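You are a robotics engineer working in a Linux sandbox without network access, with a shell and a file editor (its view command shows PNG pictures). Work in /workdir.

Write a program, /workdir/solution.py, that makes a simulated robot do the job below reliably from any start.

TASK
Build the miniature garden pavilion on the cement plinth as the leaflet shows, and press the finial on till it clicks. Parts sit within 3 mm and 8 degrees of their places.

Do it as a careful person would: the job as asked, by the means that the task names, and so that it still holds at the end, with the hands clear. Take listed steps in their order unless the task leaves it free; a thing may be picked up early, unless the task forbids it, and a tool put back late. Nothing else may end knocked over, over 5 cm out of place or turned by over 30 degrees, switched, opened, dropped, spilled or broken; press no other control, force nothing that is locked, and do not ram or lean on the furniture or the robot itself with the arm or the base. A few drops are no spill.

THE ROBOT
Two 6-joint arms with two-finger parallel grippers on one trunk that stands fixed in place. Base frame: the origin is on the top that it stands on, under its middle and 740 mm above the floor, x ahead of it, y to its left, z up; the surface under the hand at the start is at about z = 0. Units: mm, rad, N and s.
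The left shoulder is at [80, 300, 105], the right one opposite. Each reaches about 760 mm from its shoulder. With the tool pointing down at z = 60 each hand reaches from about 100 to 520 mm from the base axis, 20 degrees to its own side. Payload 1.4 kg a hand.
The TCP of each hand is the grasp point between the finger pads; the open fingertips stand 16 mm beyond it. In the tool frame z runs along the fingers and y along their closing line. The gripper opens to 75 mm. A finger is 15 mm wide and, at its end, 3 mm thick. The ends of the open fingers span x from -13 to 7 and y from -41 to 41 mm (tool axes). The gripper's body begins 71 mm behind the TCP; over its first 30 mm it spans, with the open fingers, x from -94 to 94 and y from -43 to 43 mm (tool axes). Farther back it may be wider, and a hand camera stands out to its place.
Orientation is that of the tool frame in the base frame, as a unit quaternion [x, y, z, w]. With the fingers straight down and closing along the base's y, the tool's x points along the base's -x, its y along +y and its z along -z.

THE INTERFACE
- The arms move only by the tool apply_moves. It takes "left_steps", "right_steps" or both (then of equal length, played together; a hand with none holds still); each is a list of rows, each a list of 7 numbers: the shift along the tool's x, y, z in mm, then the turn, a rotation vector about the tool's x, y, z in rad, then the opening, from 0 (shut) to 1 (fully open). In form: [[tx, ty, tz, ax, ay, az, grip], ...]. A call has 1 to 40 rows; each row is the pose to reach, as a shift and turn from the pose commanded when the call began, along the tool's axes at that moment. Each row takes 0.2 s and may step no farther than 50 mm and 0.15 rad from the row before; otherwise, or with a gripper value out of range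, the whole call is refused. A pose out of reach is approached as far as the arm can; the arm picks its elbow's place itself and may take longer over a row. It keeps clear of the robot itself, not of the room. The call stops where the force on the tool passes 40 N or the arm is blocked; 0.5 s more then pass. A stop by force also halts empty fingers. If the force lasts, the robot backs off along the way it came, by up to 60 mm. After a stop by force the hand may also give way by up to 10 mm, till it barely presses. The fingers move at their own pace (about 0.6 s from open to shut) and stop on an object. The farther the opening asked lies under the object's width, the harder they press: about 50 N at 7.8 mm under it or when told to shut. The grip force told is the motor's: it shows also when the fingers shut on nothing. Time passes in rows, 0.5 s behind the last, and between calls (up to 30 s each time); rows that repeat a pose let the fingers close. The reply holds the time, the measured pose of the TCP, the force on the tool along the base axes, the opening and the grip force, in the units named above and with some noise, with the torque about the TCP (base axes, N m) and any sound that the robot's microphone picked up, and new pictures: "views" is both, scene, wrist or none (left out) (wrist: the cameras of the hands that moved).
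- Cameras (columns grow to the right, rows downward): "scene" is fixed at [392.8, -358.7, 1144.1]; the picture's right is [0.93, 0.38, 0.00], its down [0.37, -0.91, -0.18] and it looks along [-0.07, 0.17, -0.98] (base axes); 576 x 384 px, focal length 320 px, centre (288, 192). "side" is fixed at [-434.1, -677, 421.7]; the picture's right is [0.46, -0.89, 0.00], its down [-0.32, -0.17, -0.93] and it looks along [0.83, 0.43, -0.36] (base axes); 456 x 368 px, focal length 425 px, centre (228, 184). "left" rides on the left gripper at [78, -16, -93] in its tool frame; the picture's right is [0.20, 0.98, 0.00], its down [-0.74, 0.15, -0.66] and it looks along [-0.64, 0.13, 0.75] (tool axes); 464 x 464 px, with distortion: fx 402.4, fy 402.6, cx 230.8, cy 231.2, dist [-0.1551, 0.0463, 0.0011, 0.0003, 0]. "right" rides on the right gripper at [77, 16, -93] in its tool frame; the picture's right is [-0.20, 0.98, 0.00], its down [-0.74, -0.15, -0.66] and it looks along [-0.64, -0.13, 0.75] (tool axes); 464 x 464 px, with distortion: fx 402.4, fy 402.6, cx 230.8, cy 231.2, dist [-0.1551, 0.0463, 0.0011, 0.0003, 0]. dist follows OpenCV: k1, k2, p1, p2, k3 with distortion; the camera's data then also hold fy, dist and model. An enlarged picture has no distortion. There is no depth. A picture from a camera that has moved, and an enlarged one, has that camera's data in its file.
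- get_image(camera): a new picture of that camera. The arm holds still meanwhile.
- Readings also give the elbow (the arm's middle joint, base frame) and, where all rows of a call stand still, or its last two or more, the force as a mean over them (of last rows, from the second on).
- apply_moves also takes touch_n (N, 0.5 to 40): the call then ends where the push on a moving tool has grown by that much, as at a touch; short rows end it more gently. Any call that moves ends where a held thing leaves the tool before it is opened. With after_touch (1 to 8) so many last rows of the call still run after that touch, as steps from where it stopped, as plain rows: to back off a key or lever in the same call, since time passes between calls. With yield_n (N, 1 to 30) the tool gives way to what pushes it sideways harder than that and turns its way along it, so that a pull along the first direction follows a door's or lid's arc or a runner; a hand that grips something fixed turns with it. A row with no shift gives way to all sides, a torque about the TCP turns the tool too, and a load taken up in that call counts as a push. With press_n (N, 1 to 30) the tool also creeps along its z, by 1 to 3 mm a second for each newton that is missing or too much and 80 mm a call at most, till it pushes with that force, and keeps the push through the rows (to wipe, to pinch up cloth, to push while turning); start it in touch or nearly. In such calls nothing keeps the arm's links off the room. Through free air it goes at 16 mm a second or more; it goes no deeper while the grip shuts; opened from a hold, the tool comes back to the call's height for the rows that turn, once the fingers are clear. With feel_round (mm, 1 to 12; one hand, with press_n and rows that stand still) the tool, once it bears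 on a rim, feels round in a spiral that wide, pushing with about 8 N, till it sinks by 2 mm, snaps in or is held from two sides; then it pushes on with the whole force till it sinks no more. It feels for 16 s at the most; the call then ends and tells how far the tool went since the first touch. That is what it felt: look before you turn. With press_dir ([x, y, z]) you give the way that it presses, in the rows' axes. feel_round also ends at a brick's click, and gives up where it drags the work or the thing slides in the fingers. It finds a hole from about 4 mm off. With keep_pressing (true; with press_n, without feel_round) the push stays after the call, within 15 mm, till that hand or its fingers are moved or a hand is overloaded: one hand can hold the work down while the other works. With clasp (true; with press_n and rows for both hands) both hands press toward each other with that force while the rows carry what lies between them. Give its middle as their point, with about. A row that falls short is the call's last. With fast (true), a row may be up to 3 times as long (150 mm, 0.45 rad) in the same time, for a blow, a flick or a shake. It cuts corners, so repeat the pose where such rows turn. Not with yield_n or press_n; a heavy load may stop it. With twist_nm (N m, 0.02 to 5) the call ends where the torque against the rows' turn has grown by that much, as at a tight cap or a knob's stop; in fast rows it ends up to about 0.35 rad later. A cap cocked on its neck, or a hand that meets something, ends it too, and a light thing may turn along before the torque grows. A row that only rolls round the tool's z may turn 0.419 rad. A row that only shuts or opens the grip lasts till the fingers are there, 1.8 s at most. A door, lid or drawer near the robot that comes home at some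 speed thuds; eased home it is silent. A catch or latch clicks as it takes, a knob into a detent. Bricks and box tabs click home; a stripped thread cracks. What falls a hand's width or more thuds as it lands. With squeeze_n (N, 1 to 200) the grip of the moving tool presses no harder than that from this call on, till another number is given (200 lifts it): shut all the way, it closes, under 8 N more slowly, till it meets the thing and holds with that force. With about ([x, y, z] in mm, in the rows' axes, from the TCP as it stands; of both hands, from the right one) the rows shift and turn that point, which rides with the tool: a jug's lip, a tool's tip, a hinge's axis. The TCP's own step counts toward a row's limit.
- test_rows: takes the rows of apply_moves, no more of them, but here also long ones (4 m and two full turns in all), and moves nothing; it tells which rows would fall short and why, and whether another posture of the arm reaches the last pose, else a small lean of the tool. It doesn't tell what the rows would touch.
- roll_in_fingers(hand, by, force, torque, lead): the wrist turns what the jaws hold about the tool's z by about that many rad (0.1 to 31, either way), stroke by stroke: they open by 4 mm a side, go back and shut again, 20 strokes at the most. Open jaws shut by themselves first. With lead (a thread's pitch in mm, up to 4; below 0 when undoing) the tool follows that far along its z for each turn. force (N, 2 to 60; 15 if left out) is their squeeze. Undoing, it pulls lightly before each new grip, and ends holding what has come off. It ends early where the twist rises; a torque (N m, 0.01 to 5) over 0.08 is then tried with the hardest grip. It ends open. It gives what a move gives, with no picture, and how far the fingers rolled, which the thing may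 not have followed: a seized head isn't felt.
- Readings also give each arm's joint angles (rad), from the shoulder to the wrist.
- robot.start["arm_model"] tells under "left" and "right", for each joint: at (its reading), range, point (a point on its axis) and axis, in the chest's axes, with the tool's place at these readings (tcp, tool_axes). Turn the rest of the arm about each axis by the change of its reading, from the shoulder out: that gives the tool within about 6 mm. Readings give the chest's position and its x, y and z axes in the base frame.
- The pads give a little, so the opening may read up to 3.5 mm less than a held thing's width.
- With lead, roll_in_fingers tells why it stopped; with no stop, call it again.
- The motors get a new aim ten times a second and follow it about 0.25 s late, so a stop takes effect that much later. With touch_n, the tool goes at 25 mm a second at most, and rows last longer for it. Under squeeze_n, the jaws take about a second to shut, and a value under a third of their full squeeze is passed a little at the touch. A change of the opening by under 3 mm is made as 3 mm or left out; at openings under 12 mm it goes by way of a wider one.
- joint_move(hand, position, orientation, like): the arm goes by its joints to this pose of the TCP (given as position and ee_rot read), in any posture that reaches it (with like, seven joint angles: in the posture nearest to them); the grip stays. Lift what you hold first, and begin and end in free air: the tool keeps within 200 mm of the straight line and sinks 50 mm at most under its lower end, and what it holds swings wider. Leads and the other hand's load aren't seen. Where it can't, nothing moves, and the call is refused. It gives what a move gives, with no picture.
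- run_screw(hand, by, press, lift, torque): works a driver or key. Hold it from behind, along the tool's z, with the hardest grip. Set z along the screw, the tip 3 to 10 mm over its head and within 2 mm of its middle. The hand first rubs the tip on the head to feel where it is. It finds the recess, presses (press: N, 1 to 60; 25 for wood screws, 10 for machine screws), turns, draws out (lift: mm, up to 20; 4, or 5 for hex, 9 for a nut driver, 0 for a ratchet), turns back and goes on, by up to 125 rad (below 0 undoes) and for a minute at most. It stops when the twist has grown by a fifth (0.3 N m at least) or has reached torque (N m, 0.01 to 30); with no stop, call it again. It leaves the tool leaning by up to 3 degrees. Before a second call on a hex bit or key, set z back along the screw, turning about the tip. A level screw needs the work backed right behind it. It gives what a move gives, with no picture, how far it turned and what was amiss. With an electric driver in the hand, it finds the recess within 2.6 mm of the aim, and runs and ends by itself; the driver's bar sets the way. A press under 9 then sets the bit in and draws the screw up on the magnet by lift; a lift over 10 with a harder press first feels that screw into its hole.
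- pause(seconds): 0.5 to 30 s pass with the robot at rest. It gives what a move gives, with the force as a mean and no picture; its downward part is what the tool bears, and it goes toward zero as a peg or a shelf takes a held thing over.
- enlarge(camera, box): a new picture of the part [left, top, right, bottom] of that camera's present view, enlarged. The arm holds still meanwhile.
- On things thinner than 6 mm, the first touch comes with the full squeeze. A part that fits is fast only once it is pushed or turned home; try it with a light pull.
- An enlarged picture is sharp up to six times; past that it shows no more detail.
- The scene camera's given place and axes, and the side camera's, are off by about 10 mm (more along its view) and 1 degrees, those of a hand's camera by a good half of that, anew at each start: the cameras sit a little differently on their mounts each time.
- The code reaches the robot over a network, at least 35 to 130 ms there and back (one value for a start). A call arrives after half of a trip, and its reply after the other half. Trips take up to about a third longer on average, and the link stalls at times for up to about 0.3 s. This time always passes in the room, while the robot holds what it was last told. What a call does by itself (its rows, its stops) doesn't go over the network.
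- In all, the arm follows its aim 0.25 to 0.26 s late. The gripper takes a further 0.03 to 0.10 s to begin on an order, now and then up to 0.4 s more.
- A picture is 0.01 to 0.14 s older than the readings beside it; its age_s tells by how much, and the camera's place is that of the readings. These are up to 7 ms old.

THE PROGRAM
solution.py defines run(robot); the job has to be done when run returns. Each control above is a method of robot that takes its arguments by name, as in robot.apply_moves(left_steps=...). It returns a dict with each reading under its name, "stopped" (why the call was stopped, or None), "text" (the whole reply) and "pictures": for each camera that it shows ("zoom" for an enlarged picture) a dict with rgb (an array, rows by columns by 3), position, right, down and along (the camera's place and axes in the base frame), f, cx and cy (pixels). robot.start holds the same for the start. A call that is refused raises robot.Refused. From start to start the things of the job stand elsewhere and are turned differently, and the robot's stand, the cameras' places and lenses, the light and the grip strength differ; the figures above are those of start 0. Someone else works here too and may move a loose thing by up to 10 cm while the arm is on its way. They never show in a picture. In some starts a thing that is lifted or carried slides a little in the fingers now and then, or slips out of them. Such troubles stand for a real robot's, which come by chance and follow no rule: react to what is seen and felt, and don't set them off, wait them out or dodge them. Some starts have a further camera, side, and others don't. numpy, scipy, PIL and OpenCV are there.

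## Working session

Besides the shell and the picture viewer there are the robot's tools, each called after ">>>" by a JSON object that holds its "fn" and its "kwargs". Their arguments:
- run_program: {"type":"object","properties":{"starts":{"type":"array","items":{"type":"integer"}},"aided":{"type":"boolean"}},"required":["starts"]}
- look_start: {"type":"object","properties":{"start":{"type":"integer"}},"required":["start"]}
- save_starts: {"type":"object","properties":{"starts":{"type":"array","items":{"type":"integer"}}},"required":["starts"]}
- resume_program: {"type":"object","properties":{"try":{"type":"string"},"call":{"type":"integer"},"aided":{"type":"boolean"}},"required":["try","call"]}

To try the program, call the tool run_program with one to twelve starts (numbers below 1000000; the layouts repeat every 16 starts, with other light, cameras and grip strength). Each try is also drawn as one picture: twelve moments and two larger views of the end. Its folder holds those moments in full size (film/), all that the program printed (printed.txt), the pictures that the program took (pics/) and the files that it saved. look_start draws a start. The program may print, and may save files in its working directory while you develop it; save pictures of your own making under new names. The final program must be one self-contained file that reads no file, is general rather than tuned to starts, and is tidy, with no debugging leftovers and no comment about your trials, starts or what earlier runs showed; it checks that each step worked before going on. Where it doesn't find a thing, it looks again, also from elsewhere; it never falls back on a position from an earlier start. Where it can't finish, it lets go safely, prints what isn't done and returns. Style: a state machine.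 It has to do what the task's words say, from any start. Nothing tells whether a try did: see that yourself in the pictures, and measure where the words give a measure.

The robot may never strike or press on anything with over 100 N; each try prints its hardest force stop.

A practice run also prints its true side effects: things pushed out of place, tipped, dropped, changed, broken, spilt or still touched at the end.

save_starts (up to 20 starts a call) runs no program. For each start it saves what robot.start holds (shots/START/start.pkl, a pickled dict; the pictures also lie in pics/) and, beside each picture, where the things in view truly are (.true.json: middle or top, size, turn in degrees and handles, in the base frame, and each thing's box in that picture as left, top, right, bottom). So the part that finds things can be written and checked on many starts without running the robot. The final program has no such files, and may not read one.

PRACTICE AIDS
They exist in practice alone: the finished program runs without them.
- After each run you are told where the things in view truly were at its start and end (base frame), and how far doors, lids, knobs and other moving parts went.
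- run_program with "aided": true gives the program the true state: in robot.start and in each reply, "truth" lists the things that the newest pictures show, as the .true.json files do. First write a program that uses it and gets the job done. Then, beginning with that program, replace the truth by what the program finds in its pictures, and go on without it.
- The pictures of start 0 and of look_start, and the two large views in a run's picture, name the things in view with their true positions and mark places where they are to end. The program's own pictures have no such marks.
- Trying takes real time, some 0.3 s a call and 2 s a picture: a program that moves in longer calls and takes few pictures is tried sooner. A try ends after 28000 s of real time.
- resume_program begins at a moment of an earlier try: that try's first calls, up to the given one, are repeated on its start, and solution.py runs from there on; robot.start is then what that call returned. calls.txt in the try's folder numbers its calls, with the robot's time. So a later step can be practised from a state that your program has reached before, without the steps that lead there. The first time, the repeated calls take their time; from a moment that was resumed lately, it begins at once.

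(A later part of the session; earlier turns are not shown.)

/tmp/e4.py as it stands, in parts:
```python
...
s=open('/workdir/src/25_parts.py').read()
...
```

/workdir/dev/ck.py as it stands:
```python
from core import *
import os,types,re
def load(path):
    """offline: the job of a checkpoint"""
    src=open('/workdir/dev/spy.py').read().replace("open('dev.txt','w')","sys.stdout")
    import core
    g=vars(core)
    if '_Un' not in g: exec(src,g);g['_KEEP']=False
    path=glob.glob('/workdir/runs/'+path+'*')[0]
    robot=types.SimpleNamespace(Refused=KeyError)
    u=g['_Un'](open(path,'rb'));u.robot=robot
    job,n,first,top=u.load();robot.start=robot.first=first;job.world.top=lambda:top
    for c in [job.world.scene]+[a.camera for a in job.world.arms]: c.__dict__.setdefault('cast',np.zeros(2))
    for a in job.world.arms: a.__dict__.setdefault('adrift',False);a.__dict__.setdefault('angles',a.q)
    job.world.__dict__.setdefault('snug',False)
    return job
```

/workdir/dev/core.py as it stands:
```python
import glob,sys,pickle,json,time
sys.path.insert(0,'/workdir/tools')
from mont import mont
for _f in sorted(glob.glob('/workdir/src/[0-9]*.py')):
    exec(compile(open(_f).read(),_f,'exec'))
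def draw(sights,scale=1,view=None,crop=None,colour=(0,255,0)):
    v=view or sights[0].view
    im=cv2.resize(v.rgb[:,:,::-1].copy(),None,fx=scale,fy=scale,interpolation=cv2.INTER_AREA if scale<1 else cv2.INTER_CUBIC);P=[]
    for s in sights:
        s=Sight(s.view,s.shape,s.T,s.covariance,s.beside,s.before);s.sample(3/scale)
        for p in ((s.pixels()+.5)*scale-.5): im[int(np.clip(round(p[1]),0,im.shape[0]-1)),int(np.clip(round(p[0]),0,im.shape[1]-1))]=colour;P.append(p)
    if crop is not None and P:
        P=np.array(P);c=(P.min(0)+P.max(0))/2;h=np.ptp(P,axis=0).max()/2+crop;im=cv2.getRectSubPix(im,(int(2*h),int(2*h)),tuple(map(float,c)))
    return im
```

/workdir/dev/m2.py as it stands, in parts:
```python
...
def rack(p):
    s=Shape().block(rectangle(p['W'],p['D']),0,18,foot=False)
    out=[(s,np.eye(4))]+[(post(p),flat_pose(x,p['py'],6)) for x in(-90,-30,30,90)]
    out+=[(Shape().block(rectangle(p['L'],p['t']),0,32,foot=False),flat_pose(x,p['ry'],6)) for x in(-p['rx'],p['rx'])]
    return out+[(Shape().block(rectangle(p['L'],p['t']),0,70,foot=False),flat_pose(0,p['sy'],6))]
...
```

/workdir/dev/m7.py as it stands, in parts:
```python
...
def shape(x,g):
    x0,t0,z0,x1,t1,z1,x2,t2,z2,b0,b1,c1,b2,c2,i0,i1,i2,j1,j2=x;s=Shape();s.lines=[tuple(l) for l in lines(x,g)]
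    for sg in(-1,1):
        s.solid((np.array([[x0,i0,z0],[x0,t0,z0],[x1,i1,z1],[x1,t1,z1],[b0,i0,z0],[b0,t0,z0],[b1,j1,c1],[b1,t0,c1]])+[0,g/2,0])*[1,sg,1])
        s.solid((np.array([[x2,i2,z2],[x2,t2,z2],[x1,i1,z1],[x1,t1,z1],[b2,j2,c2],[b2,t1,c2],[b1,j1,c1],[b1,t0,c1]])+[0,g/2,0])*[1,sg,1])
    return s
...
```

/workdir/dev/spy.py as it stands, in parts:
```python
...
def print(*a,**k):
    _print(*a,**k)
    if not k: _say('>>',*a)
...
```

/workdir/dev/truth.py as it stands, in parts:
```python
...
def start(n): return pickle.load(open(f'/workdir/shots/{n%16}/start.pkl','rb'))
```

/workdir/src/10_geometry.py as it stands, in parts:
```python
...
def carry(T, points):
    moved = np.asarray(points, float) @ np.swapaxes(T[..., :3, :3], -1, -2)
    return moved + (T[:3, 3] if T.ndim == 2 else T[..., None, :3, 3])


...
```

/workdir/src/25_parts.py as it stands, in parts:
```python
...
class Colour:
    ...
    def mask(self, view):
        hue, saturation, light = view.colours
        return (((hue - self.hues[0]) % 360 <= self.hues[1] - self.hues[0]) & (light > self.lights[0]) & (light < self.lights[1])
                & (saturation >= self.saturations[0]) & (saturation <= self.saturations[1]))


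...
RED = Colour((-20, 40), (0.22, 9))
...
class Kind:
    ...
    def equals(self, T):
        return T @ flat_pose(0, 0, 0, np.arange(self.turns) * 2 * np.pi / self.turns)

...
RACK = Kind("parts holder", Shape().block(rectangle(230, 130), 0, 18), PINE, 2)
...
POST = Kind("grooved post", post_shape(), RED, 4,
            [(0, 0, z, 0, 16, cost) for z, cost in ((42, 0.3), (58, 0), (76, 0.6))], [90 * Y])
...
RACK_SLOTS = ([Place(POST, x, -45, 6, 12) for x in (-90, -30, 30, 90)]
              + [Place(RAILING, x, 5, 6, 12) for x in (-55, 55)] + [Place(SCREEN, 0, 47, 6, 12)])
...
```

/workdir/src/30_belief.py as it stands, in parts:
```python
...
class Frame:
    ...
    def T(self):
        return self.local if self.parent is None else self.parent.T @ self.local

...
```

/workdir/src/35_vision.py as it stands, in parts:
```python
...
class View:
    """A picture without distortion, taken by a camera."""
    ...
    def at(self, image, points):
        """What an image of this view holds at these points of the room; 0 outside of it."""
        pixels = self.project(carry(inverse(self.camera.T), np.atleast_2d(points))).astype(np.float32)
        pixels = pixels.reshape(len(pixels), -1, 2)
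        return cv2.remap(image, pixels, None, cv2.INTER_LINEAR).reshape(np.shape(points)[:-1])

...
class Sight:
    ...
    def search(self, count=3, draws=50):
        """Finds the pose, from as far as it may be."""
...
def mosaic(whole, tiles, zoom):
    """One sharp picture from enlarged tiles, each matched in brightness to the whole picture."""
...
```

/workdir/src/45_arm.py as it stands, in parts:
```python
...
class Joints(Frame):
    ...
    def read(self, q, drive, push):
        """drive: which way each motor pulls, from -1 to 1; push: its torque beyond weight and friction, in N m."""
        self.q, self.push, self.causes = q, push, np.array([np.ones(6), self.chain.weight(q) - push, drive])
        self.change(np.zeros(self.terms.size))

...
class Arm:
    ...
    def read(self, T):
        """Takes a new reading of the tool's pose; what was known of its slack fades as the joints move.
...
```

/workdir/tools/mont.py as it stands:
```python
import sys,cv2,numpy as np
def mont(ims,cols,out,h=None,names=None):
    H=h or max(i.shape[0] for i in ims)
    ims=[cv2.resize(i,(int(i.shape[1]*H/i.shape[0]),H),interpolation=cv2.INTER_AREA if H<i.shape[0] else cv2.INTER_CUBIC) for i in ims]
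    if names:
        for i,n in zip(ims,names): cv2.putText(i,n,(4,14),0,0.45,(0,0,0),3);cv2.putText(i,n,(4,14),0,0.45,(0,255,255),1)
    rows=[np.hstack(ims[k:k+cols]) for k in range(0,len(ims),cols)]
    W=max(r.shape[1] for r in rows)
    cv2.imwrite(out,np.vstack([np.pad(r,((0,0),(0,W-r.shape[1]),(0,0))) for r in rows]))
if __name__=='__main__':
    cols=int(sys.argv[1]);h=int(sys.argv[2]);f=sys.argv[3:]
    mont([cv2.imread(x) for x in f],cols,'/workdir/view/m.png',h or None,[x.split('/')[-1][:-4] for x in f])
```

>>> {"fn": "run_program", "kwargs": {"starts": [187,190,192,202,206,193]}}

```text
start 187: the program ran to its end; ended at 1460 s after 1069 calls; force stops 0; side effects: none; picture: runs/068_start187/film.png
truly, at the start (base frame, mm): cement plinth middle [488.0, -225.0, 15.0], turned -4.0 degrees; step block middle [328.0, -163.0, 10.0], turned 146.0 degrees; miniature table middle [193.0, -271.0, 19.0], turned 98.0 degrees; drum stool middle [399.0, -441.0, 13.0], turned 169.0 degrees; drum stool middle [334.0, -596.0, 13.0], turned -3.0 degrees; grooved post middle [165.0, 117.0, 56.0], turned -57.0 degrees; grooved post middle [197.0, 66.0, 56.0], turned -57.0 degrees; grooved post middle [230.0, 16.0, 56.0], turned -57.0 degrees; grooved post middle [262.0, -35.0, 56.0], turned -57.0 degrees; low railing middle [226.0, 114.0, 22.0], turned -57.0 degrees; low railing middle [285.0, 22.0, 22.0], turned -57.0 degrees; lattice screen middle [291.0, 91.0, 41.0], turned -57.0 degrees; beam frame middle [452.0, 60.0, 6.0], turned 84.0 degrees; large roof middle [535.0, -521.0, 32.0], turned 112.0 degrees; small roof middle [186.0, -424.0, 25.0], turned 74.0 degrees; finial middle [258.0, -627.0, 7.0], turned 56.0 degrees
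truly, at the end (base frame, mm): cement plinth middle [470.0, -235.0, 15.0], turned -24.0 degrees; step block middle [441.0, -301.0, 17.0], turned -24.0 degrees; miniature table middle [478.0, -218.0, 37.0], turned 111.0 degrees; drum stool middle [444.0, -223.0, 31.0], turned 101.0 degrees; grooved post middle [411.0, -246.0, 68.0], turned 156.0 degrees; grooved post middle [502.0, -287.0, 68.0], turned 156.0 degrees; grooved post middle [451.0, -155.0, 68.0], turned -114.0 degrees; grooved post middle [543.0, -196.0, 68.0], turned -114.0 degrees; low railing middle [430.0, -201.0, 46.0], turned -114.0 degrees; low railing middle [522.0, -242.0, 46.0], turned -114.0 degrees; lattice screen middle [497.0, -176.0, 65.0], turned 156.0 degrees; beam frame middle [477.0, -221.0, 116.0], turned 66.0 degrees; large roof middle [478.0, -221.0, 146.0], turned 156.0 degrees; small roof middle [478.0, -221.0, 196.0], turned 156.0 degrees; finial middle [478.0, -221.0, 225.0], turned 175.0 degrees
The step block is in its place.
The drum stool is in its place.
The drum stool is in its place.
The miniature table is in its place.
The grooved post is in its place.
The grooved post is in its place.
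The grooved post is in its place.
The grooved post is in its place.
The lattice screen is in its place.
The low railing is in its place.
The low railing is in its place.
The beam frame is in its place.
The large roof is in its place.
The small roof is in its place.
pick: the finial is not where it was
The finial is in its place.
The pavilion is built, and the finial has clicked on.

start 190: the program ran to its end; ended at 1350 s after 1277 calls; force stops 0; side effects: none; picture: runs/068_start190/film.png
truly, at the start (base frame, mm): cement plinth middle [469.0, -163.0, 15.0], turned 6.0 degrees; step block middle [303.0, -31.0, 10.0], turned -43.0 degrees; miniature table middle [312.0, -281.0, 19.0], turned 58.0 degrees; drum stool middle [230.0, -381.0, 13.0], turned 0.0 degrees; drum stool middle [347.0, -437.0, 13.0], turned 9.0 degrees; grooved post middle [141.0, 237.0, 56.0], turned -83.0 degrees; grooved post middle [149.0, 178.0, 56.0], turned -83.0 degrees; grooved post middle [156.0, 118.0, 56.0], turned -83.0 degrees; grooved post middle [163.0, 59.0, 56.0], turned -83.0 degrees; low railing middle [195.0, 209.0, 22.0], turned -83.0 degrees; low railing middle [209.0, 99.0, 22.0], turned -83.0 degrees; lattice screen middle [244.0, 159.0, 41.0], turned -83.0 degrees; beam frame middle [414.0, 139.0, 6.0], turned 70.0 degrees; large roof middle [562.0, -413.0, 32.0], turned -51.0 degrees; small roof middle [252.0, -134.0, 25.0], turned 5.0 degrees; leaflet middle [625.0, 294.0, 133.0], turned -93.0 degrees
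truly, at the end (base frame, mm): cement plinth middle [477.0, -162.0, 15.0], turned -11.0 degrees; step block middle [464.0, -233.0, 17.0], turned -11.0 degrees; miniature table middle [481.0, -143.0, 37.0], turned 56.0 degrees; drum stool middle [506.0, -166.0, 31.0], turned 43.0 degrees; drum stool middle [448.0, -156.0, 31.0], turned 44.0 degrees; grooved post middle [441.0, -89.0, 68.0], turned 169.0 degrees; grooved post middle [520.0, -206.0, 68.0], turned 169.0 degrees; grooved post middle [539.0, -108.0, 68.0], turned 169.0 degrees; low railing middle [530.0, -156.0, 46.0], turned -101.0 degrees; beam frame middle [481.0, -147.0, 116.0], turned 79.0 degrees; large roof middle [481.0, -147.0, 146.0], turned -11.0 degrees; small roof middle [482.0, -146.0, 196.0], turned -11.0 degrees; finial middle [482.0, -146.0, 225.0], turned -141.0 degrees
The step block is in its place.
The drum stool is in its place.
The miniature table is in its place.
The drum stool is in its place.
The grooved post is in its place.
The grooved post is in its place.
The grooved post is in its place.
The grooved post is in its place.
The lattice screen is in its place.
The low railing is in its place.
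The low railing is in its place.
The beam frame is in its place.
The large roof is in its place.
The small roof is in its place.
The finial is in its place.
The pavilion is built, and the finial has clicked on.

start 192: the program ran to its end; ended at 1428 s after 964 calls; force stops 0; side effects: none; picture: runs/068_start192/film.png
truly, at the start (base frame, mm): cement plinth middle [510.0, -194.0, 15.0], turned -82.0 degrees; step block middle [376.0, -632.0, 10.0], turned 25.0 degrees; miniature table middle [354.0, -449.0, 19.0], turned 28.0 degrees; drum stool middle [397.0, -544.0, 13.0], turned -108.0 degrees; drum stool middle [521.0, -589.0, 13.0], turned 21.0 degrees; grooved post middle [255.0, 179.0, 56.0], turned -117.0 degrees; grooved post middle [227.0, 126.0, 56.0], turned -117.0 degrees; grooved post middle [200.0, 73.0, 56.0], turned -117.0 degrees; grooved post middle [172.0, 19.0, 56.0], turned -117.0 degrees; low railing middle [283.0, 125.0, 22.0], turned -117.0 degrees; low railing middle [232.0, 27.0, 22.0], turned -117.0 degrees; lattice screen middle [295.0, 57.0, 41.0], turned -117.0 degrees; beam frame middle [262.0, -192.0, 6.0], turned 44.0 degrees; large roof middle [589.0, -449.0, 32.0], turned -143.0 degrees; small roof middle [125.0, -453.0, 25.0], turned 103.0 degrees; finial middle [319.0, -377.0, 7.0], turned -143.0 degrees
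truly, at the end (base frame, mm): cement plinth middle [472.0, -191.0, 15.0], turned -102.0 degrees; step block middle [402.0, -176.0, 17.0], turned -102.0 degrees; miniature table middle [491.0, -195.0, 37.0], turned 38.0 degrees; drum stool middle [480.0, -163.0, 31.0], turned -80.0 degrees; drum stool middle [467.0, -220.0, 31.0], turned 90.0 degrees; grooved post middle [428.0, -232.0, 68.0], turned 168.0 degrees; grooved post middle [449.0, -135.0, 68.0], turned 168.0 degrees; grooved post middle [547.0, -156.0, 68.0], turned 168.0 degrees; grooved post middle [525.0, -254.0, 68.0], turned 168.0 degrees; low railing middle [477.0, -243.0, 46.0], turned 168.0 degrees; low railing middle [498.0, -145.0, 46.0], turned 168.0 degrees; lattice screen middle [536.0, -205.0, 65.0], turned -102.0 degrees; beam frame middle [488.0, -194.0, 116.0], turned 168.0 degrees; large roof middle [488.0, -194.0, 146.0], turned -102.0 degrees; small roof middle [488.0, -193.0, 196.0], turned 78.0 degrees; finial middle [488.0, -193.0, 225.0], turned -145.0 degrees
The step block is in its place.
The drum stool is in its place.
The miniature table is in its place.
The drum stool is in its place.
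The grooved post is in its place.
The grooved post is in its place.
The grooved post is in its place.
The grooved post is in its place.
The lattice screen is in its place.
The low railing is in its place.
The low railing is in its place.
The beam frame is in its place.
The large roof is in its place.
The small roof is in its place.
The finial is in its place.
The pavilion is built, and the finial has clicked on.

start 202: the program ran to its end; ended at 2651 s after 2025 calls; force stops 0; side effects: none; picture: runs/068_start202/film.png
truly, at the start (base frame, mm): cement plinth middle [495.0, 204.0, 15.0], turned 179.0 degrees; step block middle [286.0, 204.0, 10.0], turned -126.0 degrees; miniature table middle [368.0, 269.0, 19.0], turned 80.0 degrees; drum stool middle [210.0, 125.0, 13.0], turned -75.0 degrees; drum stool middle [198.0, -138.0, 13.0], turned -96.0 degrees; grooved post middle [165.0, 543.0, 56.0], turned -97.0 degrees; grooved post middle [158.0, 483.0, 56.0], turned -97.0 degrees; grooved post middle [151.0, 424.0, 56.0], turned -97.0 degrees; grooved post middle [144.0, 364.0, 56.0], turned -97.0 degrees; low railing middle [211.0, 502.0, 22.0], turned -97.0 degrees; low railing middle [198.0, 393.0, 22.0], turned -97.0 degrees; lattice screen middle [246.0, 443.0, 41.0], turned -97.0 degrees; beam frame middle [369.0, 429.0, 6.0], turned -17.0 degrees; large roof middle [466.0, -31.0, 32.0], turned 32.0 degrees; small roof middle [122.0, 142.0, 25.0], turned -148.0 degrees; finial middle [310.0, 75.0, 7.0], turned -40.0 degrees
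truly, at the end (base frame, mm): cement plinth middle [469.0, 207.0, 15.0], turned -176.0 degrees; step block middle [464.0, 280.0, 17.0], turned -176.0 degrees; miniature table middle [470.0, 188.0, 37.0], turned 76.0 degrees; drum stool middle [440.0, 204.0, 31.0], turned -48.0 degrees; drum stool middle [498.0, 208.0, 31.0], turned -24.0 degrees; grooved post middle [523.0, 146.0, 68.0], turned -86.0 degrees; grooved post middle [516.0, 246.0, 68.0], turned -176.0 degrees; grooved post middle [424.0, 138.0, 68.0], turned -176.0 degrees; grooved post middle [416.0, 239.0, 68.0], turned 4.0 degrees; low railing middle [420.0, 189.0, 46.0], turned 95.0 degrees; low railing middle [519.0, 196.0, 46.0], turned 94.0 degrees; lattice screen middle [474.0, 143.0, 65.0], turned -176.0 degrees; beam frame middle [470.0, 192.0, 116.0], turned 4.0 degrees; large roof middle [470.0, 193.0, 146.0], turned 94.0 degrees; small roof middle [470.0, 193.0, 196.0], turned -176.0 degrees; finial middle [470.0, 193.0, 225.0], turned 158.0 degrees
The step block is in its place.
The drum stool is in its place.
The drum stool is in its place.
The miniature table is in its place.
pick: the grooved post is not where it was
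pick: the grooved post is not where it was
pick: the grooved post is not where it was
pick: the grooved post is not where it was
The grooved post is in its place.
The grooved post is in its place.
pick: the grooved post is not where it was
The grooved post is in its place.
The grooved post is in its place.
pick: the lattice screen is not where it was
The lattice screen is in its place.
pick: the low railing is not where it was
The low railing is in its place.
The low railing is in its place.
The beam frame is in its place.
The large roof is in its place.
The small roof is in its place.
withdraw: the finial does not go into its place
withdraw: the finial does not go into its place
hover: the small roof has left its place
The finial is in its place.
Not put in place: small roof

start 206: the program ran to its end; ended at 1468 s after 1378 calls; force stops 0; side effects: none; picture: runs/068_start206/film.png
truly, at the start (base frame, mm): cement plinth middle [469.0, -163.0, 15.0], turned 6.0 degrees; step block middle [303.0, -31.0, 10.0], turned -43.0 degrees; miniature table middle [312.0, -281.0, 19.0], turned 58.0 degrees; drum stool middle [230.0, -381.0, 13.0], turned 0.0 degrees; drum stool middle [347.0, -437.0, 13.0], turned 9.0 degrees; grooved post middle [141.0, 237.0, 56.0], turned -83.0 degrees; grooved post middle [149.0, 178.0, 56.0], turned -83.0 degrees; grooved post middle [156.0, 118.0, 56.0], turned -83.0 degrees; grooved post middle [163.0, 59.0, 56.0], turned -83.0 degrees; low railing middle [195.0, 209.0, 22.0], turned -83.0 degrees; low railing middle [209.0, 99.0, 22.0], turned -83.0 degrees; lattice screen middle [244.0, 159.0, 41.0], turned -83.0 degrees; beam frame middle [414.0, 139.0, 6.0], turned 70.0 degrees; large roof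 middle [562.0, -413.0, 32.0], turned -51.0 degrees; small roof middle [252.0, -134.0, 25.0], turned 5.0 degrees; finial middle [320.0, -505.0, 7.0], turned 40.0 degrees
truly, at the end (base frame, mm): cement plinth middle [483.0, -172.0, 15.0], turned -11.0 degrees; step block middle [469.0, -243.0, 17.0], turned -11.0 degrees; miniature table middle [486.0, -154.0, 37.0], turned 69.0 degrees; drum stool middle [454.0, -165.0, 31.0], turned 15.0 degrees; drum stool middle [512.0, -177.0, 31.0], turned 45.0 degrees; grooved post middle [446.0, -99.0, 68.0], turned 169.0 degrees; grooved post middle [525.0, -216.0, 68.0], turned 169.0 degrees; grooved post middle [544.0, -118.0, 68.0], turned 169.0 degrees; low railing middle [437.0, -147.0, 46.0], turned -101.0 degrees; low railing middle [535.0, -166.0, 46.0], turned -101.0 degrees; lattice screen middle [496.0, -109.0, 65.0], turned 169.0 degrees; beam frame middle [486.0, -157.0, 116.0], turned 79.0 degrees; large roof middle [487.0, -157.0, 146.0], turned -11.0 degrees; small roof middle [487.0, -157.0, 196.0], turned -10.0 degrees; finial middle [487.0, -157.0, 225.0], turned -120.0 degrees
The step block is in its place.
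The drum stool is in its place.
The drum stool is in its place.
The miniature table is in its place.
The grooved post is in its place.
The grooved post is in its place.
The grooved post is in its place.
reach: the right arm can't reach that far
The grooved post is in its place.
The lattice screen is in its place.
The low railing is in its place.
The low railing is in its place.
The beam frame is in its place.
The large roof is in its place.
The small roof is in its place.
The finial is in its place.
The pavilion is built, and the finial has clicked on.

start 193: the program ran to its end; ended at 2851 s after 1813 calls; force stops 1, the hardest at 43 N; side effects: none; picture: runs/068_start193/film.png
truly, at the start (base frame, mm): cement plinth middle [190.0, -91.0, 15.0], turned -91.0 degrees; step block middle [353.0, -373.0, 10.0], turned 19.0 degrees; miniature table middle [296.0, 41.0, 19.0], turned -15.0 degrees; drum stool middle [644.0, -73.0, 13.0], turned 149.0 degrees; drum stool middle [539.0, -352.0, 13.0], turned -121.0 degrees; grooved post middle [218.0, 298.0, 56.0], turned -94.0 degrees; grooved post middle [214.0, 238.0, 56.0], turned -94.0 degrees; grooved post middle [210.0, 178.0, 56.0], turned -94.0 degrees; grooved post middle [206.0, 118.0, 56.0], turned -94.0 degrees; low railing middle [266.0, 260.0, 22.0], turned -94.0 degrees; low railing middle [258.0, 150.0, 22.0], turned -94.0 degrees; lattice screen middle [304.0, 202.0, 41.0], turned -94.0 degrees; beam frame middle [416.0, 309.0, 6.0], turned -165.0 degrees; large roof middle [427.0, -197.0, 32.0], turned 11.0 degrees; small roof middle [451.0, -358.0, 25.0], turned 10.0 degrees; finial middle [267.0, -324.0, 7.0], turned -25.0 degrees
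truly, at the end (base frame, mm): cement plinth middle [190.0, -92.0, 15.0], turned -91.0 degrees; step block middle [117.0, -90.0, 17.0], turned -91.0 degrees; drum stool middle [190.0, -121.0, 31.0], turned -148.0 degrees; drum stool middle [191.0, -64.0, 31.0], turned -58.0 degrees; grooved post middle [254.0, -144.0, 68.0], turned -91.0 degrees; grooved post middle [156.0, -42.0, 68.0], turned 89.0 degrees; grooved post middle [256.0, -44.0, 68.0], turned -91.0 degrees; low railing middle [204.0, -142.0, 46.0], turned 179.0 degrees; low railing middle [206.0, -42.0, 46.0], turned -1.0 degrees; lattice screen middle [255.0, -94.0, 65.0], turned -91.0 degrees; beam frame middle [206.0, -93.0, 116.0], turned 89.0 degrees; large roof middle [206.0, -92.0, 146.0], turned -1.0 degrees; small roof middle [207.0, -92.0, 196.0], turned 89.0 degrees; finial middle [207.0, -92.0, 225.0], turned -120.0 degrees
The step block is in its place.
The drum stool is in its place.
The drum stool is in its place.
The miniature table is in its place.
The grooved post is in its place.
pick: the grooved post is not where it was
The grooved post is in its place.
The grooved post is in its place.
withdraw: the grooved post does not go into its place
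withdraw: the grooved post does not go into its place
sink: the left arm was stopped: stopped in row 14 (left hand): the force on the tool passed its limit at 43 N (the readings are from after the stop); the commanded pose is now the measured one
withdraw: the grooved post does not go into its place
pick: the grooved post is not where it was
The grooved post is in its place.
The lattice screen is in its place.
The low railing is in its place.
reach: the fingers do not come to the low railing
The low railing is in its place.
The beam frame is in its place.
The large roof is in its place.
The small roof is in its place.
The finial is in its place.
The pavilion is built, and the finial has clicked on.
```

```bash
cd /workdir && grep -n -B7 "is not where it was" runs/068_start202/dev.txt | cut -c1-150 | head -60; grep -n "checked" runs/068_start190/dev.txt | cut -c1-120
```

```text
331- 349 [choose] t=473 call=590 rss 452
332- 354   errand grooved post left tilt 20 hold (0.0 0.0 58.0) cost 8.3 drop 0 place (-50.0 50.0 18.0)
333- 354 [pick] t=473 call=614 rss 452
334- 354   grip 38 38.2
335- 356      picture moved (-0.8 0.7 0.4 0.0 0.0 -0.0)
336- 356     v114 parts holder m0.78 n38 s4 (1.2 -0.2 0.6 -0.1 -0.2 -0.0)
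337- 356     v114 grooved post False m0.04 n208 (0.78 0.00)
338: 356 >> pick: the grooved post is not where it was
--
358- 403    search grooved post True views [119, 120, 121, 122] (143.7 484.2 56.3) yaw 173 lean 0 astray
359- 403 [choose] t=569 call=639 rss 469
360- 409   errand grooved post left tilt 30 hold (0.0 0.0 58.0) cost 9.5 drop 0 place (-50.0 50.0 18.0)
361- 409 [pick] t=569 call=671 rss 469
362- 409   grip 38 38.2
363- 410      picture moved (-0.9 0.7 -0.4 -0.0 0.1 0.0)
364- 410     v123 parts holder m0.78 n24 s1 (-0.1 -0.5 -0.1 -0.1 0.0 -0.0)
365: 410 >> pick: the grooved post is not where it was
--
390- 464 [choose] t=692 call=705 rss 488
391- 469   errand grooved post left tilt -20 hold (0.0 0.0 76.0) cost 10.7 drop 0 place (-50.0 50.0 18.0)
392- 469 [pick] t=692 call=738 rss 488
393- 470   grip 38 38.2
394- 472      picture moved (-0.9 0.1 -0.4 -0.0 0.1 -0.1)
395- 472     v134 parts holder m0.93 n191 s5 (0.9 0.4 0.5 0.1 -0.1 0.2)
396- 472     v134 grooved post False m0.19 n67 (0.93 0.00)
397: 472 >> pick: the grooved post is not where it was
--
423- 544 [choose] t=838 call=769 rss 488
424- 550   errand grooved post left tilt -40 hold (0.0 0.0 76.0) cost 12.2 drop 0 place (-50.0 50.0 18.0)
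425- 550 [pick] t=838 call=800 rss 488
426- 550   grip 38 38.2
427- 552      picture moved (-0.9 -0.7 -0.0 -0.0 -0.1 -0.0)
428- 552     v143 parts holder m0.66 n71 s3 (-1.1 0.1 -0.5 -0.0 0.1 0.1)
429- 552     v143 grooved post False m0.35 n39 (0.36 0.00)
430: 552 >> pick: the grooved post is not where it was
--
575- 778 [choose] t=1083 call=958 rss 488
576- 783   errand grooved post left tilt 10 hold (0.0 0.0 76.0) cost 7.9 drop 0 place (50.0 50.0 18.0)
577- 783 [pick] t=1083 call=990 rss 488
578- 784   grip 38 38.2
579- 786     v192 parts holder m0.71 n76 s1 (-1.0 -0.7 0.0 -0.0 -0.0 0.3)
580- 786     v192 grooved post False m0.02 n198 (0.86 0.00)
581- 786     v192 plinth m0.81 n185 s0 (-0.0 -0.1 -0.0 0.0 0.0 -0.0)
582: 786 >> pick: the grooved post is not where it was
--
743- 955   checked (0.0 0.0 0.0 0.0 0.0 0.0) at (407.0 246.7 67.9)
744- 955 [choose] t=1341 call=1144 rss 490
745- 960   errand lattice screen left tilt 20 hold (0.0 0.0 58.0) cost 7.2 drop 0 place (0.0 50.0 30.0)
746- 960 [pick] t=1341 call=1172 rss 490
747- 962   grip 26 27.4
748- 964     v248 parts holder m0.73 n236 s4 (-1.0 -1.0 1.0 -0.1 0.0 0.4)
749- 964     v248 lattice screen False m0.30 n99 (0.55 0.87)
750: 964 >> pick: the lattice screen is not where it was
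--
923-1132 [choose] t=1560 call=1254 rss 490
924-1140   errand low railing left tilt 40 hold (26.0 0.0 25.0) cost 9.5 drop 0 place (-50.0 0.0 30.0)
925-1140 [pick] t=1560 call=1298 rss 490
926-1142   grip 26 25.9
927-1143      picture moved (-0.1 1.1 1.1 -0.0 0.1 -0.0)
928-1144     v286 parts holder m0.98 n203 s1 (-0.2 1.0 -0.1 0.0 0.1 0.2)
113:  80   checked (0.1 0.4 0.6 -0.3 -0.0 0.2) at (468.3 -237.3 17.5)
180: 119   checked (-0.4 -0.1 0.4 0.3 -0.2 0.0) at (431.4 -168.6 30.9)
239: 153   checked (-0.2 0.2 0.4 -0.2 -0.0 -0.0) at (460.4 -150.5 36.9)
308: 195   checked (-0.4 0.1 0.4 0.0 -0.1 -0.0) at (490.5 -165.9 30.9)
420: 410   checked (0.0 0.0 0.0 0.0 0.0 0.0) at (533.5 -116.3 68.0)
486: 451   checked (0.0 0.0 0.0 0.0 0.0 0.0) at (512.7 -214.5 68.0)
556: 492   checked (0.0 0.0 0.0 0.0 0.0 0.0) at (435.6 -96.5 68.0)
625: 535   checked (0.0 0.0 0.0 0.0 0.0 0.0) at (415.0 -194.8 68.0)
736: 587   checked (0.1 -0.6 0.5 -0.1 0.2 -0.5) at (484.9 -108.6 65.5)
845: 645   checked (-0.1 -0.0 0.3 -0.4 0.2 -0.0) at (523.7 -167.6 46.3)
981: 706   checked (-0.2 0.2 0.2 -0.8 -0.1 0.1) at (425.6 -147.1 46.2)
1100: 752   checked (-0.1 0.3 0.2 0.0 0.1 0.0) at (474.7 -156.9 116.2)
1166: 790   checked (0.4 0.6 0.0 0.1 0.2 0.1) at (475.7 -156.4 146.0)
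1245: 839   checked (1.6 1.2 -0.0 -0.1 0.0 0.2) at (476.4 -156.4 195.9)
1360: 926   checked (1.2 1.4 -0.3 -0.2 -0.1 0.0) at (476.0 -155.5 224.6)
```

```bash
cd /workdir && R=runs/068_start202; python3 tools/mont.py 3 420 $R/v{114,123,134,143,192,248}.jpg; sed -n 339,358p $R/dev.txt | cut -c1-140; grep -n "holder\|offsets" $R/dev.txt | head -16 | cut -c1-260
```

```text
 356 [recover] t=493 call=617 rss 452
 357 [trace] t=497 call=619 rss 452
 357   grip 75.0 74.9
 358     v115 parts holder m0.89 n86 s2 (0.3 -0.8 0.0 -0.1 -0.0 0.0)
 360      picture moved (-0.6 -0.5 -0.3 0.0 0.0 -0.0)
 360     v116 plinth m0.87 n16 s2 (-0.2 -1.0 -1.6 -0.1 -0.1 0.1)
 360     v116 parts holder m0.76 n198 s3 (1.1 -0.2 0.3 -0.0 -0.2 -0.0)
 361     v117 parts holder m0.85 n162 s1 (0.4 -0.7 0.2 -0.1 -0.0 0.0)
 363     v118 parts holder m0.85 n173 s2 (-0.4 -0.7 -0.4 -0.0 -0.0 -0.0)
 367    search grooved post False views [115, 116, 117, 118] (233.3 474.7 56.0) yaw 84 lean 0 
 381      polish 252/0.80 > 258/0.81 (143.6 484.1 56.2)
 381    search grooved post True views [115, 116, 117, 118] (143.6 484.1 56.2) yaw 173 lean 0 astray
 384   grip 75.0 74.9
 388     v119 parts holder m0.79 n199 s4 (0.3 -0.8 0.3 -0.0 -0.2 -0.1)
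 392      picture moved (-0.8 0.7 0.6 -0.0 0.1 0.0)
 392     v120 parts holder m0.85 n191 s2 (0.2 -0.3 0.3 -0.1 -0.1 0.1)
 393     v121 parts holder m0.82 n119 s4 (-0.4 1.0 0.4 0.0 0.1 0.0)
 395     v122 parts holder m0.84 n211 s0 (-0.0 -0.1 0.1 -0.0 0.0 0.1)
 403      polish 302/0.77 > 302/0.77 (143.7 484.2 56.3)
 403    search grooved post True views [119, 120, 121, 122] (143.7 484.2 56.3) yaw 173 lean 0 astray
7:  18     v3 parts holder m0.89 n88 s0 (1.4 -0.3 -0.7 0.1 -0.1 0.3)
8:  18    find parts holder True (213.3 439.8 9.0) yaw 82 lean 0
9:  18     v3 parts holder m0.89 n88 s0 (0.0 -0.1 -0.6 -0.0 -0.0 -0.0)
31:  34     v9 parts holder m0.83 n218 s3 (10.3 12.6 0.5 -0.9 -1.7 -1.0)
35:  39     v10 parts holder m0.88 n213 s3 (5.7 10.8 0.7 0.4 -1.8 0.2)
38:  41     v11 parts holder m0.84 n234 s1 (0.6 0.2 0.1 0.2 -0.3 -0.1)
42:  47     v12 parts holder m0.83 n172 s2 (-1.3 0.6 -0.7 0.1 0.2 -0.1)
47:  49     v13 parts holder m0.94 n128 s2 (0.1 -0.4 -0.6 0.0 -0.0 0.1)
51:  50     v14 parts holder m0.93 n84 s1 (0.6 -0.2 -0.1 0.0 0.0 -0.0)
56:  52     v15 parts holder m1.00 n61 s0 (-0.1 -0.2 -0.1 -0.0 0.0 0.0)
58:  52   offsets (0.56 0.22 -0.13 2.21 -1.01 1.38 0.00 0.01 0.05 0.52 0.47 0.38 -0.16 -0.09 -0.06 -0.15 -0.10 -0.04) stand (0.4 -0.2 0.6 -0.2 -0.2 -0.0) hand (0.5 0.2 -1.3 0.0 -0.2 -0.1) mount (-5.0 0.6 5.8 0.4 -0.6 0.1)
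336: 356     v114 parts holder m0.78 n38 s4 (1.2 -0.2 0.6 -0.1 -0.2 -0.0)
342: 358     v115 parts holder m0.89 n86 s2 (0.3 -0.8 0.0 -0.1 -0.0 0.0)
345: 360     v116 parts holder m0.76 n198 s3 (1.1 -0.2 0.3 -0.0 -0.2 -0.0)
346: 361     v117 parts holder m0.85 n162 s1 (0.4 -0.7 0.2 -0.1 -0.0 0.0)
347: 363     v118 parts holder m0.85 n173 s2 (-0.4 -0.7 -0.4 -0.0 -0.0 -0.0)
```

View /workdir/view/m.png

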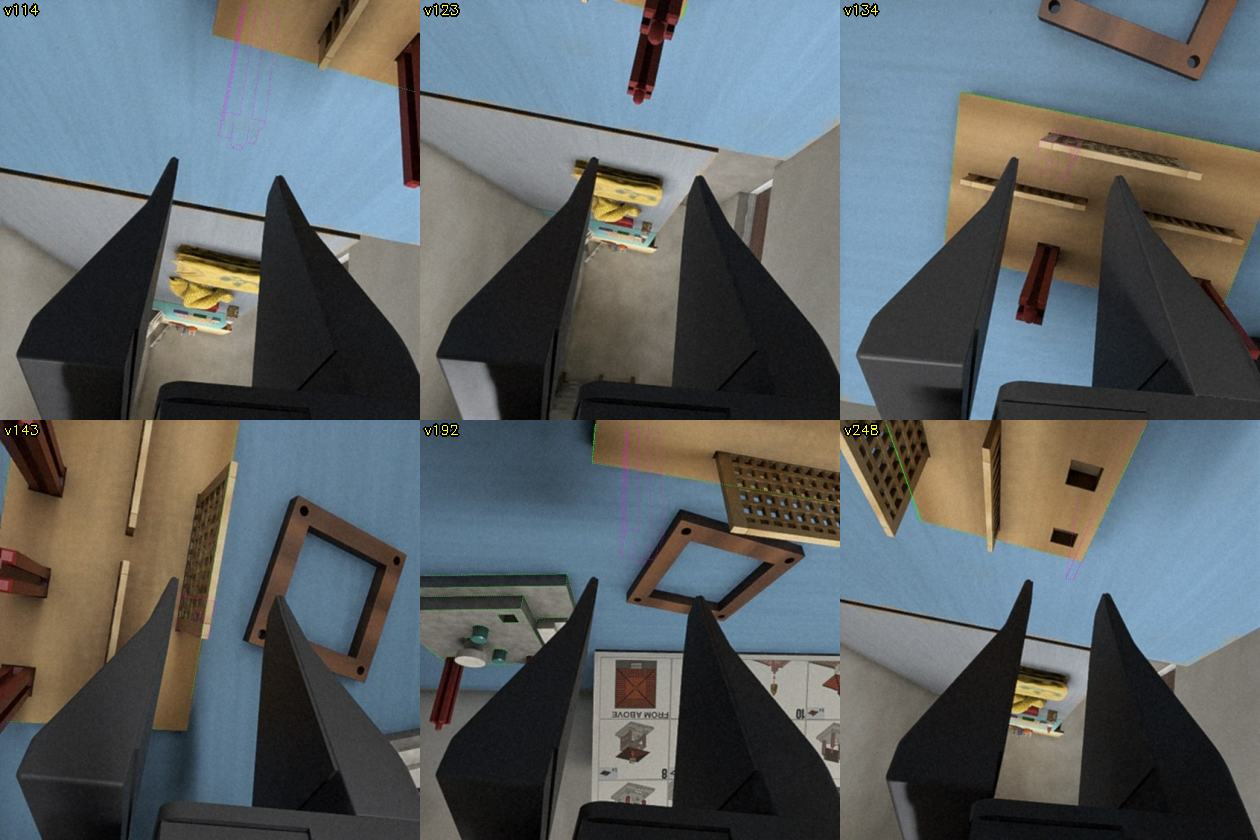

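```bash
cd /workdir && R=runs/068_start202; python3 tools/mont.py 1 800 $R/v003.jpg; sed -n 1,30p $R/dev.txt | cut -c1-140
```

```text
   1 [fold_arms] t=0 call=0 rss 106
   4 [survey] t=16 call=5 rss 106
  15     v3 leaflet m0.87 n293 s9 (-5.8 9.4 -27.2 -1.9 -1.2 -0.9)
  15    find leaflet True (655.6 512.0 132.5) yaw -91 lean 0
  17     v3 plinth m0.93 n489 s1 (-1.1 -0.7 -5.4 0.2 -0.1 -1.7)
  17    find plinth True (507.1 190.9 15.0) yaw 178 lean 0
  18     v3 parts holder m0.89 n88 s0 (1.4 -0.3 -0.7 0.1 -0.1 0.3)
  18    find parts holder True (213.3 439.8 9.0) yaw 82 lean 0
  18     v3 parts holder m0.89 n88 s0 (0.0 -0.1 -0.6 -0.0 -0.0 -0.0)
  19     v3 large roof m0.88 n210 s0 (0.4 1.4 1.1 -0.5 0.2 1.1)
  19    find large roof True (473.3 -40.5 32.0) yaw 31 lean 0
  22     v3 beam frame m0.94 n262 s0 (0.1 -0.4 0.4 -0.4 -0.1 -2.5)
  22    find beam frame True (382.8 422.6 6.0) yaw -17 lean 0
  23     v3 small roof m0.90 n123 s0 (0.4 -0.2 0.9 0.1 0.2 1.4)
  23    find small roof True (131.9 139.2 24.5) yaw 31 lean 0
  25     v4 step block m0.88 n185 s2 (-0.4 0.1 1.0 0.1 0.3 -6.7)
  25    find step block True (297.4 198.7 10.0) yaw -127 lean 0
  26     v5 miniature table m0.86 n95 s0 (0.6 0.0 -0.6 -0.1 -0.3 0.4)
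  26    find miniature table True (379.8 262.4 18.5) yaw -7 lean 0
  27     v6 finial m0.77 n68 s1 (0.1 -0.7 0.1 -4.9 -0.3 -0.6)
  27    find finial True (318.2 68.8 7.0) yaw -40 lean 97
  28     v7 drum stool m0.75 n76 s0 (-0.4 -0.1 0.5 -0.1 0.4 -0.2)
  28    find drum stool True (202.9 -143.1 12.5) yaw -9 lean 0
  28     v8 drum stool m0.77 n73 s0 (-0.6 0.4 0.2 -0.0 0.4 -0.1)
  28    find drum stool True (219.8 120.8 12.5) yaw 7 lean 0
  28 [choose] t=23 call=22 rss 366
  29 [calibrate] t=23 call=22 rss 371
  30   grip 75.0 74.9
  33      picture moved (-0.6 0.6 0.2 -0.0 0.1 0.1)
  34     v9 fingers m0.80 n220 s9 (5.0 5.4 -4.7 -0.3 -0.2 -0.4)
```

View /workdir/view/m.png

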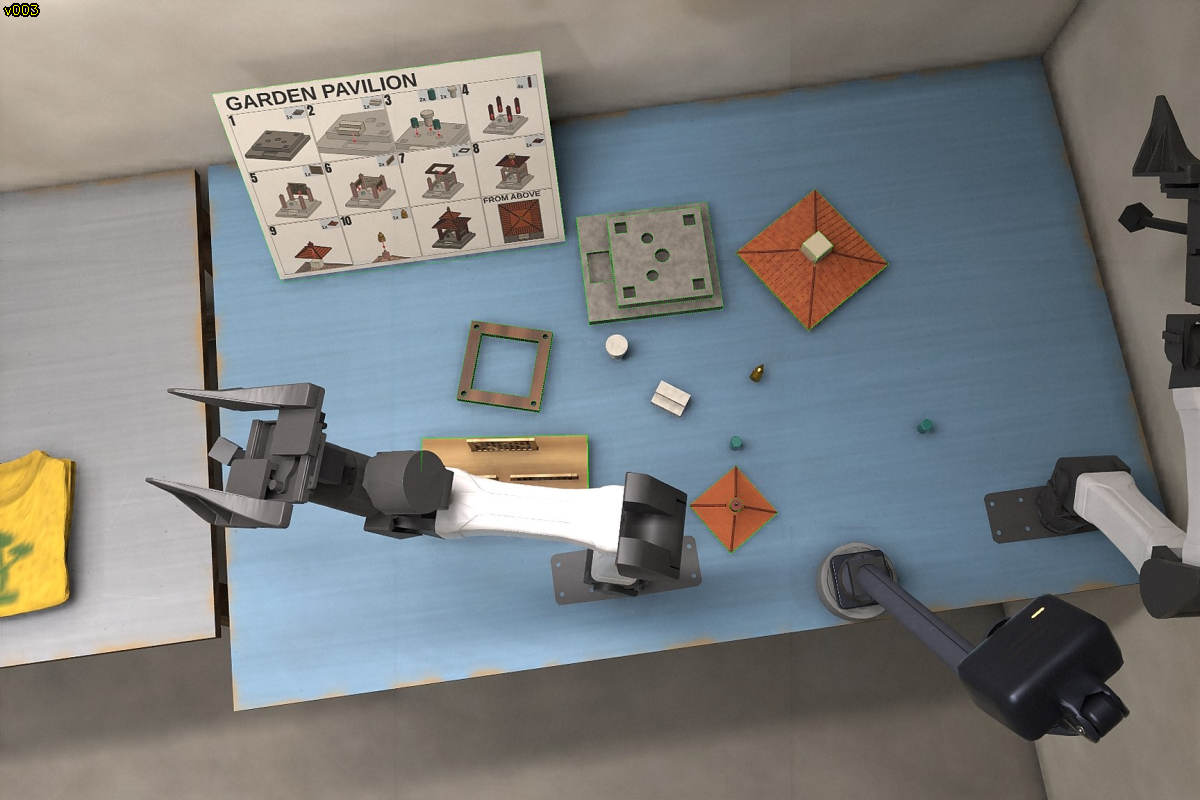

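```bash
cd /workdir/dev && cat > t_red.py <<'E'
from ck import *
import core
rows=[]
for d in sorted(glob.glob('/workdir/runs/0[456]*_start*')):
    cks=sorted(glob.glob(d+'/ck*_choose.pkl'))
    if not cks or not os.path.exists(d+'/v003.jpg') or not os.path.exists(d+'/ck0000_fold_arms.pkl'): continue
    m=re.search(r'v(\d+) parts holder m',open(d+'/dev.txt').read())
    im=cv2.imread(f'{d}/v{int(m[1]):03d}.jpg')
    if im is None or im.shape[1]<1000: continue
    try: job=load(cks[0].split('runs/')[1])
    except Exception as e: continue
    w=job.world;p=w.robot.start['pictures']['scene']
    pic=mosaic(p,[],3);pic['rgb']=im[:,:,::-1].copy()
    v=View(pic,w.scene)
    r=[sum(v.at(v.mask(RED),carry(T@s.T,POST.shape.skin)).mean() for s in RACK_SLOTS if s.kind is POST) for T in RACK.equals(w.rack.T)]
    rows.append((round(r[0]-r[1],2),round(r[0],2),round(r[1],2),d.split('/')[-1]))
rows.sort();print(len(rows));print(*rows[:16],sep='\n');print('median',rows[len(rows)//2],'max wrong',max(r[2] for r in rows))
E
timeout 500 python3 t_red.py 2>&1 | tail -20; cd ..; grep -n "withdraw: \|sink: \|hover: \|reach: \|errand\|pick: " runs/068_start193/dev.txt | cut -c1-140 | sed -n 5,26p
```

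```text
82
(np.float32(0.11), np.float32(0.11), np.float32(0.0), '068_start202')
(np.float32(0.93), np.float32(0.93), np.float32(0.0), '050_start154')
(np.float32(1.61), np.float32(1.62), np.float32(0.01), '055_start170')
(np.float32(2.4), np.float32(2.4), np.float32(0.0), '050_start144')
(np.float32(2.47), np.float32(2.56), np.float32(0.1), '067_start202')
(np.float32(2.53), np.float32(2.53), np.float32(0.0), '051_start160')
(np.float32(2.72), np.float32(2.72), np.float32(0.0), '062_start179')
(np.float32(2.75), np.float32(2.75), np.float32(0.0), '051_start163')
(np.float32(2.77), np.float32(2.77), np.float32(0.0), '047_start138')
(np.float32(2.78), np.float32(2.78), np.float32(0.0), '050_start142')
(np.float32(2.89), np.float32(2.89), np.float32(0.0), '055_start169')
(np.float32(2.89), np.float32(2.89), np.float32(0.0), '068_start192')
(np.float32(2.9), np.float32(2.9), np.float32(0.0), '067_start192')
(np.float32(2.93), np.float32(2.95), np.float32(0.01), '068_start187')
(np.float32(2.94), np.float32(2.94), np.float32(0.0), '068_start190')
(np.float32(2.94), np.float32(2.96), np.float32(0.02), '067_start187')
median (np.float32(3.11), np.float32(3.11), np.float32(0.0), '043_start117') max wrong 0.1
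461: 359   errand grooved post left tilt 20 hold (0.0 0.0 76.0) cost 8.2 drop 0 place (50.0 -50.0 18.0)
518: 398   errand grooved post right tilt 20 hold (0.0 0.0 58.0) cost 8.2 drop 0 place (-50.0 50.0 18.0)
523: 402 >> pick: the grooved post is not where it was
554: 460   errand grooved post left tilt 20 hold (0.0 0.0 76.0) cost 8.1 drop 0 place (-50.0 50.0 18.0)
620: 502   errand grooved post left tilt 30 hold (0.0 0.0 58.0) cost 9.3 drop 0 place (50.0 50.0 18.0)
674: 541   errand grooved post left tilt -120 hold (0.0 0.0 42.0) cost 28.6 drop 0.0 place None
704: 578   errand grooved post left tilt 70 hold (0.0 0.0 76.0) cost 12.6 drop 0 place (-50.0 -50.0 18.0)
838: 697 >> withdraw: the grooved post does not go into its place
850: 718   errand grooved post left tilt 80 hold (0.0 0.0 76.0) cost 13.8 drop 0 place (-50.0 -50.0 18.0)
968: 835 >> withdraw: the grooved post does not go into its place
980: 855   errand grooved post left tilt 90 hold (0.0 0.0 76.0) cost 21.4 drop 0.0 place None
987: 864   errand grooved post left tilt 60 hold (0.0 0.0 42.0) cost 12.9 drop 0 place (-50.0 -50.0 18.0)
1187:1037 >> sink: the left arm was stopped: stopped in row 14 (left hand): the force on the tool passed its limit at 43 N (the readings are
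1199:1061   errand grooved post left tilt 70 hold (0.0 0.0 42.0) cost 23.4 drop 0.0 place None
1207:1076   errand grooved post left tilt 60 hold (0.0 0.0 42.0) cost 17.8 drop 0 place (-50.0 -50.0 18.0)
1378:1220 >> withdraw: the grooved post does not go into its place
1390:1241   errand grooved post left tilt 60 hold (0.0 0.0 42.0) cost 15.9 drop 0.0 place None
1398:1254   errand grooved post left tilt 10 hold (0.0 0.0 76.0) cost 9.7 drop 0 place (-50.0 -50.0 18.0)
1403:1258 >> pick: the grooved post is not where it was
1417:1272   errand grooved post left tilt -50 hold (0.0 0.0 58.0) cost 19.7 drop 0.0 place None
1435:1292   errand grooved post left tilt 20 hold (0.0 0.0 76.0) cost 11.7 drop 0 place (-50.0 -50.0 18.0)
1481:1324   errand lattice screen left tilt 30 hold (0.0 0.0 58.0) cost 6.9 drop 0 place (0.0 50.0 30.0)
```

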